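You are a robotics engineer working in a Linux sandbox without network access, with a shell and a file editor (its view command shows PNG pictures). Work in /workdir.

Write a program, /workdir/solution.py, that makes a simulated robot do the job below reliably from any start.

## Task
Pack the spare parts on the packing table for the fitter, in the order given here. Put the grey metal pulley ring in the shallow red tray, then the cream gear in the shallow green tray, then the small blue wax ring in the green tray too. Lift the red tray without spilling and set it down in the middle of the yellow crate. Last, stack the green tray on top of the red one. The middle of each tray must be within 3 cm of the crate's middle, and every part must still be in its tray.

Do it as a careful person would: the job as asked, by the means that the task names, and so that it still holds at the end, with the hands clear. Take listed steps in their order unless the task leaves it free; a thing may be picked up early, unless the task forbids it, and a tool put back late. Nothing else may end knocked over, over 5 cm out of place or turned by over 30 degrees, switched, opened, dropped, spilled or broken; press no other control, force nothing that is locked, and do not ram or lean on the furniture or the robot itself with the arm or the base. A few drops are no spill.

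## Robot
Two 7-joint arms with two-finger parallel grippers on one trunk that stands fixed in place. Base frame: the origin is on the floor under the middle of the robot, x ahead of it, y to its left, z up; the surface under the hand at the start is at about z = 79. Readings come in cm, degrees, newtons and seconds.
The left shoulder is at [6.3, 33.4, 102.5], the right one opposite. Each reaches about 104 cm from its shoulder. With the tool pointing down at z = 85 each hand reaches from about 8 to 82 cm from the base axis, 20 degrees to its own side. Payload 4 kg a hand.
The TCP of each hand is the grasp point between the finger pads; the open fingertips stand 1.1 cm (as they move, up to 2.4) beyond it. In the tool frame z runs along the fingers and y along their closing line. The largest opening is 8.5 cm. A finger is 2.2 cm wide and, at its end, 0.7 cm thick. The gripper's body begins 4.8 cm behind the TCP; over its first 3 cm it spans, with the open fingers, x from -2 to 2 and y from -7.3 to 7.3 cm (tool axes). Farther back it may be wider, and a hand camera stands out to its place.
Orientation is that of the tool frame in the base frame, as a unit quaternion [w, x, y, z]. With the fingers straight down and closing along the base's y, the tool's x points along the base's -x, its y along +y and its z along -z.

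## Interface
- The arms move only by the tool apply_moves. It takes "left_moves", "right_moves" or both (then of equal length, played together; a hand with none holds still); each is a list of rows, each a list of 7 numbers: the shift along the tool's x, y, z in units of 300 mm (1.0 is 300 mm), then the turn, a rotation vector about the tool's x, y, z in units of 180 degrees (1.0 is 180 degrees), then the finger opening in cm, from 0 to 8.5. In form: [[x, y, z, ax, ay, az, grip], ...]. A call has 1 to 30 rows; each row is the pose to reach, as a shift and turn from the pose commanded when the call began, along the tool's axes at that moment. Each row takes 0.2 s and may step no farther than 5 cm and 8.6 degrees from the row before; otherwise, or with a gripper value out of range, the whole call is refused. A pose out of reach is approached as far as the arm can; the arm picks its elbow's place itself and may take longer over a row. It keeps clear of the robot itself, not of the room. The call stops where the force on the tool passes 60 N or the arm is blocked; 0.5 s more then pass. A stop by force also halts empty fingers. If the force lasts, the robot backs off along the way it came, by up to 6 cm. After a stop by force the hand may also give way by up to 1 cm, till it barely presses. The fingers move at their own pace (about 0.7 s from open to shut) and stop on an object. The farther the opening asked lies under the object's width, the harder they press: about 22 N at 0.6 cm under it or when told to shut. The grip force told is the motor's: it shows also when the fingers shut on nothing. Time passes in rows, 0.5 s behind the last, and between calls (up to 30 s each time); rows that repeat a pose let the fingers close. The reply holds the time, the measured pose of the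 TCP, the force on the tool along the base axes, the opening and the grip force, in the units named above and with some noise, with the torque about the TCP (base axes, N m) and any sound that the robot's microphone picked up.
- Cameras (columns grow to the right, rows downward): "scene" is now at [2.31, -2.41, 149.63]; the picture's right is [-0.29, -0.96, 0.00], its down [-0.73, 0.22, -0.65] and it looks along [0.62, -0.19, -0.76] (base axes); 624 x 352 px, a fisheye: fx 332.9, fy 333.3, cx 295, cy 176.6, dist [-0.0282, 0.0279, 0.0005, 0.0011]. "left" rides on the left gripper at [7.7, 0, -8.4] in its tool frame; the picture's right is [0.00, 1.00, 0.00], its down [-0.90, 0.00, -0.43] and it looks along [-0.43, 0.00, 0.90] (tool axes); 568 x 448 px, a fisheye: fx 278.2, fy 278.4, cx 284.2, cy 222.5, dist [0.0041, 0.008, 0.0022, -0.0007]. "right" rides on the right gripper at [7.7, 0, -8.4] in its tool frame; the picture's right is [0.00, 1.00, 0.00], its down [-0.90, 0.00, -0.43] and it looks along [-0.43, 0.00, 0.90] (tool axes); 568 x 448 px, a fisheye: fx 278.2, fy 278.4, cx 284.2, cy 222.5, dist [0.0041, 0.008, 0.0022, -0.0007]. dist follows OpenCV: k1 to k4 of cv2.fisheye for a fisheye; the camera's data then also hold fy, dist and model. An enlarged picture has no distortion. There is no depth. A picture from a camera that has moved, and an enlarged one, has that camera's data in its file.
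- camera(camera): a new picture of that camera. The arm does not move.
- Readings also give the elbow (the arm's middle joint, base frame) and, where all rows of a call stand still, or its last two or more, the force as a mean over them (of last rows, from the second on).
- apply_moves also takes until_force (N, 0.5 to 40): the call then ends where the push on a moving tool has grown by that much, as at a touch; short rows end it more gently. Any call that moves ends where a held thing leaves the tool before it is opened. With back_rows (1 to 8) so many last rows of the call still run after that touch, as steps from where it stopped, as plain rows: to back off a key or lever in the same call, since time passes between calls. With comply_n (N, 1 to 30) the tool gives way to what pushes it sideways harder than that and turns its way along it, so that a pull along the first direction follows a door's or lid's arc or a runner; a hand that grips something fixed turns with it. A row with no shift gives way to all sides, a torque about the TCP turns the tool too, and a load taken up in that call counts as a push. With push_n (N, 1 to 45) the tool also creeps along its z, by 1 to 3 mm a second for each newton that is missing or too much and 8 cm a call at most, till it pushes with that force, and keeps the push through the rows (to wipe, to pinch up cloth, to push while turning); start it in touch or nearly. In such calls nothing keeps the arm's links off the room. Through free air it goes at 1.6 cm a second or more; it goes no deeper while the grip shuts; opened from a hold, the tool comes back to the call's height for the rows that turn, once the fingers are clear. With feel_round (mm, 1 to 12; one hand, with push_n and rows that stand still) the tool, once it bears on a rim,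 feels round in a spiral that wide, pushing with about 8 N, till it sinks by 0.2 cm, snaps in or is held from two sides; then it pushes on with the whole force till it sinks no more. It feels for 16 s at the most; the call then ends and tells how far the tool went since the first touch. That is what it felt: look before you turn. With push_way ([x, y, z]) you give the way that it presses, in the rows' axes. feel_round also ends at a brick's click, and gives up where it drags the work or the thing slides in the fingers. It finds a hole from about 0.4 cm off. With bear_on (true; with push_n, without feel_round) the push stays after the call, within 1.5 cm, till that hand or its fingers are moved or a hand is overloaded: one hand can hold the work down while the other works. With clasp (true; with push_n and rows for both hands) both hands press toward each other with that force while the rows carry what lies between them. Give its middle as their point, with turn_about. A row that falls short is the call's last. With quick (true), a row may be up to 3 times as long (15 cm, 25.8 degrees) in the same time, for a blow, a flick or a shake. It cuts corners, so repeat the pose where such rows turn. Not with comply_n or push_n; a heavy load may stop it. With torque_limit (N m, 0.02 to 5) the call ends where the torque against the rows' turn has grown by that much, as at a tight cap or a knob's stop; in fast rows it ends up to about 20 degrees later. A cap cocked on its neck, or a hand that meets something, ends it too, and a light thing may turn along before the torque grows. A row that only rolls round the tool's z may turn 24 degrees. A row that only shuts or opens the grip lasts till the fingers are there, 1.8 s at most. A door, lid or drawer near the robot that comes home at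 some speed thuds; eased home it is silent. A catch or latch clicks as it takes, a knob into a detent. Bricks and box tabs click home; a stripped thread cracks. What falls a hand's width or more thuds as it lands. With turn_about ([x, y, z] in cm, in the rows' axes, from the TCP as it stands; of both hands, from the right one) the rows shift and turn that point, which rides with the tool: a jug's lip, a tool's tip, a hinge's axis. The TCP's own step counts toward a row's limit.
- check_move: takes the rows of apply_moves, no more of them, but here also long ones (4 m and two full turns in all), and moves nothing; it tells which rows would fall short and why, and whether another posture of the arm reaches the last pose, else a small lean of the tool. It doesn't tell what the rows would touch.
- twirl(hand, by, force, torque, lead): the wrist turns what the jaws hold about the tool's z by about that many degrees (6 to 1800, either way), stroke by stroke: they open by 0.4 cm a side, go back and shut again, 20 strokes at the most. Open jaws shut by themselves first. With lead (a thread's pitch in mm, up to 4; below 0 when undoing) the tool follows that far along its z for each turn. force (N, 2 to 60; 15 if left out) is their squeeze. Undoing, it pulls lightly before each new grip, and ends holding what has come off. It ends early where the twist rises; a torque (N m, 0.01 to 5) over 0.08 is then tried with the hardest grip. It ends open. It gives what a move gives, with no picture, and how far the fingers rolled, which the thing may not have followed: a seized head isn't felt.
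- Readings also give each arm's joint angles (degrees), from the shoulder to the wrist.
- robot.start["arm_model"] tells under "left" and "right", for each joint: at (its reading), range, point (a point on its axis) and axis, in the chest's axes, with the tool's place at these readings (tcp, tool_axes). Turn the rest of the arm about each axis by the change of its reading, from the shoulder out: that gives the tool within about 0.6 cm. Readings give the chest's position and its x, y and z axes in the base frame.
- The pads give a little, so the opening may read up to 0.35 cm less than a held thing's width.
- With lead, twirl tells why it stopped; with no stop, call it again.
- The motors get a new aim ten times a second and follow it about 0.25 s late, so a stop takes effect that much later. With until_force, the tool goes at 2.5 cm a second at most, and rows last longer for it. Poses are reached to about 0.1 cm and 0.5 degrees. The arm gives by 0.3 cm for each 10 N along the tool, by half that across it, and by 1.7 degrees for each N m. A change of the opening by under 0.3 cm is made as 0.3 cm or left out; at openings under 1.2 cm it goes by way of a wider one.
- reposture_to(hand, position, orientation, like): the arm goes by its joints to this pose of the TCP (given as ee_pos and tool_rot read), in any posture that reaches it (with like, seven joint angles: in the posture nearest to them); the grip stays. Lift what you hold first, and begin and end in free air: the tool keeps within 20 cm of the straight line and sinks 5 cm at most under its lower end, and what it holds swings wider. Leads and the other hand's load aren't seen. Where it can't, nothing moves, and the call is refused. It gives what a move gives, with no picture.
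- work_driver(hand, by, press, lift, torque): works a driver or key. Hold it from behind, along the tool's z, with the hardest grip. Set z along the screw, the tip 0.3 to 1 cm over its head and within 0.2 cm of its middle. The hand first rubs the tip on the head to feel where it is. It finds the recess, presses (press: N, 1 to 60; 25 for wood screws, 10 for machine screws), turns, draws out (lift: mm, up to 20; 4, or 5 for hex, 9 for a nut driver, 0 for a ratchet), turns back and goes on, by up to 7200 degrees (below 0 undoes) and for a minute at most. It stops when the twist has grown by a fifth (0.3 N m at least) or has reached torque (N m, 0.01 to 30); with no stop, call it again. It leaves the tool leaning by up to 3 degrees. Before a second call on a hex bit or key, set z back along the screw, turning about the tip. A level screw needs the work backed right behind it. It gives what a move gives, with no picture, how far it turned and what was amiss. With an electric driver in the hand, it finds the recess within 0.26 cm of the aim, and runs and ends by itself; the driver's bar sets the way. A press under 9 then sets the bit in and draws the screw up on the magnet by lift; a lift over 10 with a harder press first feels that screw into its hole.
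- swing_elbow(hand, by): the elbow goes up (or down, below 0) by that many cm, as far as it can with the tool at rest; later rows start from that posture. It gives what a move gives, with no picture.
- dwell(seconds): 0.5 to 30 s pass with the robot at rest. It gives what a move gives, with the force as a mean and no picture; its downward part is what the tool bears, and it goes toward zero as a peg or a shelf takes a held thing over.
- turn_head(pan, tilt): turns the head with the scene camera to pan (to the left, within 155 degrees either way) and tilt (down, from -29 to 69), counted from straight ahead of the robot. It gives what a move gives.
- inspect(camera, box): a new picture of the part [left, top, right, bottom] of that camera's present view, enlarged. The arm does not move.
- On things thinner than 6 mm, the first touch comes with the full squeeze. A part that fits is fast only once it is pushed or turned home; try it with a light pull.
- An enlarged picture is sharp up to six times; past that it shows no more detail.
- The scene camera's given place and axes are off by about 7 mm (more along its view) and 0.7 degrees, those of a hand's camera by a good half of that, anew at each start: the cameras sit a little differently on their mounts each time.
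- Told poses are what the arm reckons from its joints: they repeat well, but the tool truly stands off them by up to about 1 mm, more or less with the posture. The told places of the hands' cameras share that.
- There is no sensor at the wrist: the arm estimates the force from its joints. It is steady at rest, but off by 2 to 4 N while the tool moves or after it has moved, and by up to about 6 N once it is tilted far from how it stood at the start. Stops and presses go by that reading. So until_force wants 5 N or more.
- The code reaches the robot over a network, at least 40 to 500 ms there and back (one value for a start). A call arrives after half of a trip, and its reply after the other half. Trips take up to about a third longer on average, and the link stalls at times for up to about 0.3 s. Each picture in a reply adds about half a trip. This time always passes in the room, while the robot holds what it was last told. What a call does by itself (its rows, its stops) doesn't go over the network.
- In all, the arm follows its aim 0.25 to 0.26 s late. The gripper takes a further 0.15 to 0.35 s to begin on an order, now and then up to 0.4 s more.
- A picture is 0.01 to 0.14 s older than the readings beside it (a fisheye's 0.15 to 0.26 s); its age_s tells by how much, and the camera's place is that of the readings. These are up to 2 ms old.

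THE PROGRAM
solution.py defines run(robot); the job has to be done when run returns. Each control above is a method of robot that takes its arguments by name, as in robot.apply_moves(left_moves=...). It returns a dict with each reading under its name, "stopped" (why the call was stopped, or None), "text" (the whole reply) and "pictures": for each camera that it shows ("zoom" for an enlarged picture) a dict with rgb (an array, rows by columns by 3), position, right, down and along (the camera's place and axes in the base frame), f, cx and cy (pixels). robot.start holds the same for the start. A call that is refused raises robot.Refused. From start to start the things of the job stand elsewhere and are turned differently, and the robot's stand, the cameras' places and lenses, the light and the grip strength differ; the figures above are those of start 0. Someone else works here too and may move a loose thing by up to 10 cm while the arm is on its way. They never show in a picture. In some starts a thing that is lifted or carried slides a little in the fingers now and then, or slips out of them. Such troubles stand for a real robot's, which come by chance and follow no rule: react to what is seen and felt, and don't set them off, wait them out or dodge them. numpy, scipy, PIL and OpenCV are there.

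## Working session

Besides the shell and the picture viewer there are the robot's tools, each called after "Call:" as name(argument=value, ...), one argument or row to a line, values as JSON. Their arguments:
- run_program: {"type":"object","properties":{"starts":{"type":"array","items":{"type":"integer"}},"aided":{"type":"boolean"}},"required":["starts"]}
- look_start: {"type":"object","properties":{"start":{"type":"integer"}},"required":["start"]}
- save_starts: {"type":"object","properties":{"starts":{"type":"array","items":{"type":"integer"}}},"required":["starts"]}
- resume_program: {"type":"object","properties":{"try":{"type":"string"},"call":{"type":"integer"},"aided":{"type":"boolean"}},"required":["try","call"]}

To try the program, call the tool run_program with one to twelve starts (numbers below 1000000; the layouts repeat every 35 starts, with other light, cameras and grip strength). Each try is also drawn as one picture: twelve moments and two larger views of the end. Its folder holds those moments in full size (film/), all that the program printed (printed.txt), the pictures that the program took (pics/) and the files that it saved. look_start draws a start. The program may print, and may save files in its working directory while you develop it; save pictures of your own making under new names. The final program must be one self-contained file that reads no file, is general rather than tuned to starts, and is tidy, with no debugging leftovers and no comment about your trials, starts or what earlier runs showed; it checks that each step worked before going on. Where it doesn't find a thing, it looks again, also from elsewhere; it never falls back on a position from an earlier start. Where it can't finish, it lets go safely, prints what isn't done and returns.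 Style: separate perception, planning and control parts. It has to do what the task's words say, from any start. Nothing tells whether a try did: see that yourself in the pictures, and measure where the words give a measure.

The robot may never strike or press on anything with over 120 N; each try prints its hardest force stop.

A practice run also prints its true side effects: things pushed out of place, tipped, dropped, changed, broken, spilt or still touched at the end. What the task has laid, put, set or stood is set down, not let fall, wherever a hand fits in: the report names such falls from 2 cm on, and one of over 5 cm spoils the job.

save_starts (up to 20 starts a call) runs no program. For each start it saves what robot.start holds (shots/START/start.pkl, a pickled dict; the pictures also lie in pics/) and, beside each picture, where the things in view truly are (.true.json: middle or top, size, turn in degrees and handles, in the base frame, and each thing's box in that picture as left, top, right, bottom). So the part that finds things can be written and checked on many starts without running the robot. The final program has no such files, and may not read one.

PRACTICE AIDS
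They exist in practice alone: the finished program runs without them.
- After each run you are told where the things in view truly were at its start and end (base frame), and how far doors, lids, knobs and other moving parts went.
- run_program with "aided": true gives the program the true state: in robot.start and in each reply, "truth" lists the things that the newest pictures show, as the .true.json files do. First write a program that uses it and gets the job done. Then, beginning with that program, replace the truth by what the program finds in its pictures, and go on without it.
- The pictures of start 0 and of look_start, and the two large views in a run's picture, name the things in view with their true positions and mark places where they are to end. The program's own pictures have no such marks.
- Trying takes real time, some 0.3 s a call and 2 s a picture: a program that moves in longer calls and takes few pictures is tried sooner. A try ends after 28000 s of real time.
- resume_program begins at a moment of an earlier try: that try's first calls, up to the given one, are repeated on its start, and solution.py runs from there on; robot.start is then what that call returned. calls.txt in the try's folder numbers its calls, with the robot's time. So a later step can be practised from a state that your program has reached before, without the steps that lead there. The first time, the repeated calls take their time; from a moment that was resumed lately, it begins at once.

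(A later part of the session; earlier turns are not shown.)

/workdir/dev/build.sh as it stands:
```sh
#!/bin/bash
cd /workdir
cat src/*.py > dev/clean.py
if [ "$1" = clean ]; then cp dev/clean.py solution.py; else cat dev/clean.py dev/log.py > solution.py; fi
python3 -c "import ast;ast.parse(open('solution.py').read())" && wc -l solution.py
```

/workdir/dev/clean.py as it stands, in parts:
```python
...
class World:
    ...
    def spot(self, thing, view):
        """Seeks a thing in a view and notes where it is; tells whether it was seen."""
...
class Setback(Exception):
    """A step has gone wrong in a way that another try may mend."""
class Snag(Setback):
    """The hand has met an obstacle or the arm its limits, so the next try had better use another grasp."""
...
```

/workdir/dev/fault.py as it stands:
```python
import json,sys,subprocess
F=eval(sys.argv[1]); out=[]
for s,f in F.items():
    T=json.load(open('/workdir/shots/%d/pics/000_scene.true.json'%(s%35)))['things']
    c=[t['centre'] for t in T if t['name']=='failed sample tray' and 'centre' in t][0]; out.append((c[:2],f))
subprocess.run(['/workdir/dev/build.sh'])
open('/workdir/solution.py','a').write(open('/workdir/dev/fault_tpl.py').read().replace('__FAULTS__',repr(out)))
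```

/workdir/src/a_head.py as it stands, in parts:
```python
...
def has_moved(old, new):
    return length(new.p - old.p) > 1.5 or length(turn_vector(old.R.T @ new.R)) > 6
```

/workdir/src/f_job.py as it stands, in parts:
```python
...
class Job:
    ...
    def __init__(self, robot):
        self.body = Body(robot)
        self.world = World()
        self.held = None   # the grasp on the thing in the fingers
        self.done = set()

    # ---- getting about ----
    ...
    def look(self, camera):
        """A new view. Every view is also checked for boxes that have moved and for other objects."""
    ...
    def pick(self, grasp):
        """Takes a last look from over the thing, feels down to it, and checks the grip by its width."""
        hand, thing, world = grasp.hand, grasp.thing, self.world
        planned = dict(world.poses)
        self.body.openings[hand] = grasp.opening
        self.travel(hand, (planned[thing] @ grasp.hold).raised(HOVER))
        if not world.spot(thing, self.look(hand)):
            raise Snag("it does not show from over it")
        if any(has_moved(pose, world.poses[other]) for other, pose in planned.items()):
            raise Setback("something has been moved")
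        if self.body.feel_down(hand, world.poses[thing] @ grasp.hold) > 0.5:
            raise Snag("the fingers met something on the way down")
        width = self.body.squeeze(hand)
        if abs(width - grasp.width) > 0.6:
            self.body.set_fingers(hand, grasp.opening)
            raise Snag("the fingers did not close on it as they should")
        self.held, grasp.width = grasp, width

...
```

```bash
cd /workdir && grep -E "!!|spot (pul)|plan|^#" runs/019_start34/dev.txt | sed -n '/spot pulley ring by scene/,$p' | head -32 | cut -c1-150; echo;  grep -E "!!|spot (gear)|plan|^#" runs/019_start24/dev.txt | sed -n '/The gear: INJ/,$p' | head -36 | cut -c1-150
```

```text
     spot pulley ring by scene: [76.  30.1 79. ] h-0.0 tilt0.0 ERR [0.5 0.4 0. ] truetilt 0 [0.6] cpu 0.1
#21 t57.6 L rows 17 -> [69.97 30.44 97.09] h178 tilt14 roll -3 (model 0) w 8.51 gf 0 F [-0.9, -0.4, 1.1]   q [ 6 38  7 67 -5 60  3] 
#22 camera {'camera': 'left'}
     spot pulley ring by left: [75.53 29.7  79.  ] h-0.0 tilt0.0 ERR [ 0.03 -0.    0.  ] truetilt 0 [0.51, 0.51, 0.43] cpu 0.1
     plan pulley ring: left at [75.47 29.7  80.73] h180 tilt10 open 8.5 room 2.9 clutter 6859 cpu 0.0
#23 t61.0 L rows 9 -> [75.48 29.71 85.77] h180 tilt10 roll -1 (model 3) w 8.51 gf 0 F [-0.7, 0.7, 0.3]   q [ 5 55  7 54 -6 61  1] 
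#24 camera {'camera': 'left'}
     spot pulley ring by left: NOT SEEN [0.4, 0.4, 0.0] cpu 0.1
!! The pulley ring: it does not show from over it.
#25 t64.4 L rows 9 -> [69.6  29.99 97.11] h177 tilt13 roll -3 (model 0) w 8.51 gf 0 F [1.0, 0.7, -0.3]   q [ 6 38  6 67 -5 62  3] 
#26 camera {'camera': 'left'}
     spot pulley ring by left: [74.43 22.37 79.  ] h-0.0 tilt0.0 ERR [ 0.03 -0.03  0.  ] truetilt 0 [0.58, 0.58, 0.54] cpu 0.1
     plan pulley ring: left at [74.38 22.34 80.73] h-150 tilt10 open 8.5 room 2.3 clutter 6865 cpu 0.0
#27 t68.4 L rows 12 -> [74.4  22.32 85.7 ] h-150 tilt10 roll 38 (model 42) w 8.51 gf 0 F [-0.5, 0.0, 0.7]   q [ 18  57  15  51  -7  66 -38] 
#28 camera {'camera': 'left'}
     spot pulley ring by left: [74.43 22.37 79.  ] h-0.0 tilt0.0 ERR [ 0.03 -0.03  0.  ] truetilt 0 [0.48, 0.48, 0.47] cpu 0.1
#29 t72.2 L rows 11 G -> [74.38 22.35 80.71] h-150 tilt10 roll 37 (model 41) w 8.51 gf 0 F [-0.3, 0.1, 0.4]   q [ 18  60  15  54  -7  59 -37] 
#30 t74.5 L rows 1 -> [74.37 22.38 80.79] h-150 tilt10 roll 37 (model 41) w 7.85 gf 22 F [-0.8, 0.0, 3.1]   q [ 18  60  15  54  -7  59 -37] 
#31 t79.6 L rows 21 -> [47.59 45.35 93.58] h-150 tilt10 roll 10 (model 15) w 7.85 gf 22 F [-0.7, 0.5, -1.2]   q [ -3  18  15 109  -4  44 -10] HELD [-0
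#32 t81.0 L rows 1 -> [47.57 45.33 93.56] h-150 tilt10 roll 10 (model 15) w 8.51 gf 0 F [-0.1, 0.3, 0.4]  ['heard: thud'] q [ -3  18  15 109  -4  44 -
#33 t82.1 L rows 1 -> [47.57 45.32 93.54] h-150 tilt10 roll 10 (model 15) w 8.51 gf 0 F [-0.2, 0.3, 0.5]   q [ -3  18  15 109  -4  44 -10] HELD [-8.02
#34 t83.9 L rows 1 -> [47.56 45.32 93.55] h-150 tilt10 roll 10 (model 15) w 0.00 gf 18 F [-0.2, 0.3, 0.4]   q [ -3  18  15 109  -4  44 -10] HELD [-8.7
!! The pulley ring: INJECTED drop.
#35 t85.0 L rows 1 -> [47.57 45.33 93.55] h-150 tilt10 roll 10 (model 15) w 0.00 gf 18 F [-0.2, 0.2, 0.5]   q [ -3  18  15 109  -4  44 -10] HELD [-8.7
#36 t86.8 L rows 1 -> [47.57 45.32 93.55] h-150 tilt10 roll 10 (model 15) w 8.51 gf 0 F [-0.2, 0.2, 0.5]   q [ -3  18  15 109  -4  44 -10] 
#37 t89.5 L rows 9 -> [45.71 44.78 98.03] h-163 tilt0 roll -5 (model 0) w 8.51 gf 0 F [-0.5, 0.5, 1.0]   q [-7 18 13 98 -4 65  5] 
#38 camera {'camera': 'left'}
     spot pulley ring by left: NOT SEEN [0.31, 0.31, 0.0] cpu 0.1
#39 t93.5 L rows 12 -> [ 27.99  52.03 106.04] h-135 tilt0 roll 5 (model 4) w 8.51 gf 0 F [-0.5, 0.8, 0.2]   q [-17  -3  22 106   1  76  -5] 
#40 camera {'camera': 'scene'}
     spot pulley ring by scene: NOT SEEN [0.19] cpu 0.2
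#41 t98.0 L rows 14 -> [56.16 51.38 97.94] h-160 tilt0 roll -8 (model -0) w 8.51 gf 0 F [-0.8, 1.0, 0.0]   q [-11  34  17  73 -10  75   8] 

!! The gear: INJECTED drop.
#57 t125.0 R rows 1 -> [ 60.49 -45.43  88.07] h152 tilt0 roll -23 (model -15) w 0.00 gf 24 F [-1.2, 1.4, 1.0]   q [-21  43 -15  76  12  63 -23] HELD [
#58 t127.0 R rows 1 -> [ 60.49 -45.43  88.08] h152 tilt0 roll -23 (model -15) w 8.47 gf 0 F [-1.0, 1.3, 1.0]   q [-21  43 -15  76  12  63 -23] 
#59 t129.6 R rows 9 -> [ 58.49 -44.96  98.25] h167 tilt0 roll -8 (model 0) w 8.47 gf 0 F [-1.7, -0.6, 1.5]   q [-23  35 -19  71  12  75  -8] 
#60 camera {'camera': 'right'}
     spot gear by right: [ 60.29 -45.03  79.  ] h-0.0 tilt0.0 ERR [-0.31  0.87 -1.9 ] truetilt 47 [0.69, 0.68, 0.68] cpu 0.1
     plan gear: right at [ 60.29 -45.03  81.1 ] h90 tilt0 open 8.5 room 1.6 clutter 6492 cpu 0.1
#61 t134.5 R rows 17 -> [ 60.24 -45.01  86.01] h90 tilt0 roll -79 (model -78) w 8.47 gf 0 F [-2.7, -0.6, 1.3]   q [-14  43  -2  78   2  59 -79] 
#62 camera {'camera': 'right'}
     spot gear by right: NOT SEEN [0.27, 0.3, 0.26] cpu 0.0
!! The gear: it does not show from over it.
#63 t139.2 R rows 17 -> [ 58.43 -44.63  98.27] h168 tilt0 roll -8 (model 0) w 8.47 gf 0 F [-0.2, 1.0, 1.4]   q [-23  35 -20  71  12  76  -8] 
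#64 camera {'camera': 'right'}
     spot gear by right: [ 60.29 -45.07  79.  ] h-0.0 tilt0.0 ERR [-0.31  0.83 -1.9 ] truetilt 47 [0.7, 0.68, 0.69] cpu 0.1
     plan gear: right at [ 60.29 -45.07  81.1 ] h90 tilt0 open 8.5 room 1.5 clutter 6616 cpu 0.1
#65 t144.1 R rows 17 -> [ 60.2  -45.06  86.06] h90 tilt0 roll -78 (model -77) w 8.47 gf 0 F [-1.0, 1.3, 0.7]   q [-13  43  -1  78   0  59 -78] 
#66 camera {'camera': 'right'}
     spot gear by right: NOT SEEN [0.24, 0.25, 0.23] cpu 0.0
!! The gear: it does not show from over it.
#67 t148.9 R rows 17 -> [ 58.38 -44.61  98.22] h167 tilt0 roll -9 (model -0) w 8.47 gf 0 F [-1.9, 0.4, -0.1]   q [-23  35 -20  71  12  75  -9] 
#68 camera {'camera': 'right'}
     spot gear by right: [ 60.26 -45.06  79.  ] h-0.0 tilt0.0 ERR [-0.34  0.84 -1.9 ] truetilt 47 [0.69, 0.67, 0.68] cpu 0.1
     plan gear: right at [ 60.26 -45.06  81.1 ] h180 tilt0 open 8.5 room 0.2 clutter 6616 cpu 0.1
#69 t152.2 R rows 9 -> [ 60.27 -44.94  86.08] h180 tilt0 roll 1 (model 12) w 8.47 gf 0 F [-1.4, 0.7, 1.4]   q [-23  45 -20  77  16  61   1] 
#70 camera {'camera': 'right'}
     spot gear by right: [ 59.56 -45.21  79.  ] h-0.0 tilt0.0 ERR [-1.04  0.69 -1.9 ] truetilt 47 [0.51, 0.54, 0.55, 0.49] cpu 0.1
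#71 t155.8 R rows 11 G -> [ 59.52 -45.25  81.11] h180 tilt0 roll -1 (model 13) w 8.47 gf 0 F [-0.8, -0.1, 2.3]   q [-24  48 -20  82  18  53  -1] 
#72 t161.6 R rows 1 -> [ 59.67 -45.34  81.73] h-180 tilt1 roll -1 (model 13) w 3.36 gf 30 F [-0.6, 0.3, 8.0]   q [-24  47 -20  82  19  53  -1] 
#73 t163.8 R rows 1 -> [ 59.66 -45.32  81.73] h-180 tilt1 roll -1 (model 13) w 8.51 gf 0 F [-0.5, 0.8, 0.3]   q [-24  47 -20  82  19  53  -1] 
!! The gear: the fingers did not close on it as they should.
#74 t166.6 R rows 10 -> [ 57.6  -44.97  97.61] h167 tilt1 roll -8 (model 0) w 8.51 gf 0 F [-1.5, -1.7, 1.2]   q [-24  35 -19  73  10  74  -8] 
#75 camera {'camera': 'right'}
     spot gear by right: NOT SEEN [0.06, 0.04, 0.0] cpu 0.1
#76 t170.9 R rows 15 -> [ 28.02 -52.16 106.06] h135 tilt0 roll -3 (model -4) w 8.51 gf 0 F [0.3, 0.9, -0.1]   q [-50  -1  -8 105   0  76  -3] 
#77 camera {'camera': 'scene'}
     spot gear by scene: [ 61.85 -44.35  79.  ] h-0.0 tilt0.0 ERR [ 0.95  0.45 -2.  ] truetilt 91 [0.47] cpu 0.1
```

```bash
cd /workdir && python3 - <<'EOF'
def sub(p,old,new):
    s=open(p).read(); assert s.count(old)==1,(p,old); open(p,'w').write(s.replace(old,new))
p='src/f_job.py'
sub(p,"""        self.held = None   # the grasp on the thing in the fingers
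""","""        self.held = None     # the grasp on the thing in the fingers
        self.missed = None   # where a thing was seen from above, but then not from close by
""")
sub(p,"""        if not world.spot(thing, self.look(hand)):
            raise Snag("it does not show from over it")
""","""        found_again = self.missed and not has_moved(self.missed, planned[thing])
        if not world.spot(thing, self.look(hand)) and not found_again:
            self.missed = planned[thing]
            raise Setback("it does not show from close by")
""")
EOF
python3 dev/fault.py "{34:[('drop','pulley',44)], 24:[('drop','gear',6)], 21:[('drop','gear',15),('drop','pulley',30)], 29:[('drop','wax',19),('drop','gear',41)]}"
```

```text
1543 solution.py
```

Call:
run_program(
  starts=[34,24,21,29],
  aided=true,
)

```text
start 34: the program ran to its end; ended at 281 s after 142 calls; force stops 0; side effects: none; picture: runs/020_start34/film.png
truly, at the start (base frame, cm): bare pulley middle [75.5, 29.7, 80.0], turned 90.0 degrees; failed sample tray top [36.7, 47.5, 79.4], turned -90.0 degrees; nylon change gear middle [75.9, -39.3, 80.1], turned 166.0 degrees; passed sample tray top [37.2, -43.4, 79.4], turned -90.0 degrees; wax ring middle [30.8, -18.1, 79.8], turned 167.0 degrees; failed sample tray middle [36.7, 47.5, 80.7], turned -90.0 degrees; steamed yarn crate top [53.8, 2.9, 79.4], turned 94.0 degrees; passed sample tray middle [37.2, -43.4, 80.7], turned -90.0 degrees; steamed yarn crate middle [53.8, 2.9, 84.0], turned 94.0 degrees
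truly, at the end (base frame, cm): bare pulley middle [54.2, 2.9, 80.8], turned 112.0 degrees; failed sample tray top [53.9, 3.0, 79.8], turned -86.0 degrees; nylon change gear middle [54.1, 0.0, 84.4], turned 155.0 degrees; passed sample tray top [53.9, 3.0, 83.3], turned -86.0 degrees; wax ring middle [53.5, 7.0, 84.1], turned 141.0 degrees; failed sample tray middle [53.9, 3.0, 81.1], turned -86.0 degrees; steamed yarn crate top [53.8, 2.9, 79.4], turned 94.0 degrees; passed sample tray middle [53.9, 3.0, 84.6], turned -86.0 degrees
FAULT [('drop', 'pulley', 44)]

start 24: the program ran to its end; ended at 303 s after 155 calls; force stops 0; side effects: none; picture: runs/020_start24/film.png
truly, at the start (base frame, cm): bare pulley middle [83.5, 28.3, 80.0], turned 128.0 degrees; failed sample tray top [49.0, 46.3, 79.4], turned -90.0 degrees; nylon change gear middle [60.5, -38.3, 80.1], turned -87.0 degrees; passed sample tray top [58.8, -58.6, 79.4], turned -90.0 degrees; wax ring middle [32.1, -24.3, 79.8], turned 42.0 degrees; failed sample tray middle [49.0, 46.3, 80.7], turned -90.0 degrees; steamed yarn crate top [48.1, 3.9, 79.4], turned -177.0 degrees; passed sample tray middle [58.8, -58.6, 80.7], turned -90.0 degrees; cartridge fuse middle [68.0, 40.3, 79.5], turned -90.0 degrees; steamed yarn crate middle [48.1, 3.9, 84.0], turned -177.0 degrees
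truly, at the end (base frame, cm): bare pulley middle [48.2, 3.9, 80.8], turned 56.0 degrees; failed sample tray top [48.2, 4.0, 79.8], turned -177.0 degrees; nylon change gear middle [45.8, 4.7, 84.4], turned 36.0 degrees; passed sample tray top [48.1, 3.9, 83.3], turned 3.0 degrees; wax ring middle [52.0, 4.1, 84.1], turned 46.0 degrees; failed sample tray middle [48.2, 4.0, 81.1], turned -177.0 degrees; steamed yarn crate top [48.1, 3.9, 79.4], turned -177.0 degrees; passed sample tray middle [48.1, 3.9, 84.6], turned 3.0 degrees
FAULT [('drop', 'gear', 6)]
The gear: INJECTED drop.
The gear: it does not show from close by.

start 21: the program ran to its end; ended at 315 s after 155 calls; force stops 0; side effects: none; picture: runs/020_start21/film.png
truly, at the start (base frame, cm): bare pulley middle [80.1, 25.7, 80.0], turned 149.0 degrees; failed sample tray top [40.5, 32.4, 79.4], turned -90.0 degrees; nylon change gear middle [48.0, -40.6, 80.1], turned 70.0 degrees; passed sample tray top [54.6, -59.2, 79.4], turned -90.0 degrees; wax ring middle [41.9, -55.9, 79.8], turned -87.0 degrees; failed sample tray middle [40.5, 32.4, 80.7], turned -90.0 degrees; steamed yarn crate top [56.5, -14.5, 79.4], turned -20.0 degrees; passed sample tray middle [54.6, -59.2, 80.7], turned -90.0 degrees; steamed yarn crate middle [56.5, -14.5, 84.0], turned -20.0 degrees
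truly, at the end (base frame, cm): bare pulley middle [56.9, -13.8, 80.8], turned 39.0 degrees; failed sample tray top [56.7, -14.2, 79.8], turned 160.0 degrees; nylon change gear middle [53.8, -13.3, 84.4], turned 139.0 degrees; passed sample tray top [56.7, -14.3, 83.3], turned -20.0 degrees; wax ring middle [60.3, -15.6, 84.1], turned -62.0 degrees; failed sample tray middle [56.7, -14.2, 81.1], turned 160.0 degrees; steamed yarn crate top [56.5, -14.5, 79.4], turned -20.0 degrees; passed sample tray middle [56.7, -14.3, 84.6], turned -20.0 degrees
FAULT [('drop', 'gear', 15), ('drop', 'pulley', 30)]
The pulley ring: INJECTED drop.
The gear: INJECTED drop.

start 29: the program ran to its end; ended at 295 s after 165 calls; force stops 0; side effects: spare wax was dropped, not set down; wax ring was let fall 6 cm into its place; picture: runs/020_start29/film.png
truly, at the start (base frame, cm): bare pulley middle [74.4, 41.1, 80.0], turned 4.0 degrees; failed sample tray top [36.8, 37.4, 79.4], turned -90.0 degrees; nylon change gear middle [75.7, -45.0, 80.1], turned -8.0 degrees; passed sample tray top [33.6, -56.8, 79.4], turned -90.0 degrees; wax ring middle [46.7, -39.7, 79.8], turned 128.0 degrees; failed sample tray middle [36.8, 37.4, 80.7], turned -90.0 degrees; steamed yarn crate top [51.6, -8.6, 79.4], turned 21.0 degrees; passed sample tray middle [33.6, -56.8, 80.7], turned -90.0 degrees; steamed yarn crate middle [51.6, -8.6, 84.0], turned 21.0 degrees; cartridge fuse middle [68.0, 33.3, 79.5], turned -90.0 degrees
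truly, at the end (base frame, cm): bare pulley middle [51.8, -8.9, 80.8], turned -81.0 degrees; failed sample tray top [51.8, -8.8, 79.8], turned -160.0 degrees; nylon change gear middle [49.0, -10.1, 84.4], turned 73.0 degrees; passed sample tray top [51.9, -9.0, 83.3], turned 20.0 degrees; wax ring middle [55.6, -7.7, 84.1], turned 163.0 degrees; failed sample tray middle [51.8, -8.8, 81.1], turned -160.0 degrees; steamed yarn crate top [51.6, -8.6, 79.4], turned 21.0 degrees; passed sample tray middle [51.9, -9.0, 84.6], turned 20.0 degrees
FAULT [('drop', 'wax', 19), ('drop', 'gear', 41)]
The pulley ring: something has been moved.
The gear: it slipped out of the fingers.
The gear: it slipped out of the fingers.
The wax ring: INJECTED drop.
```

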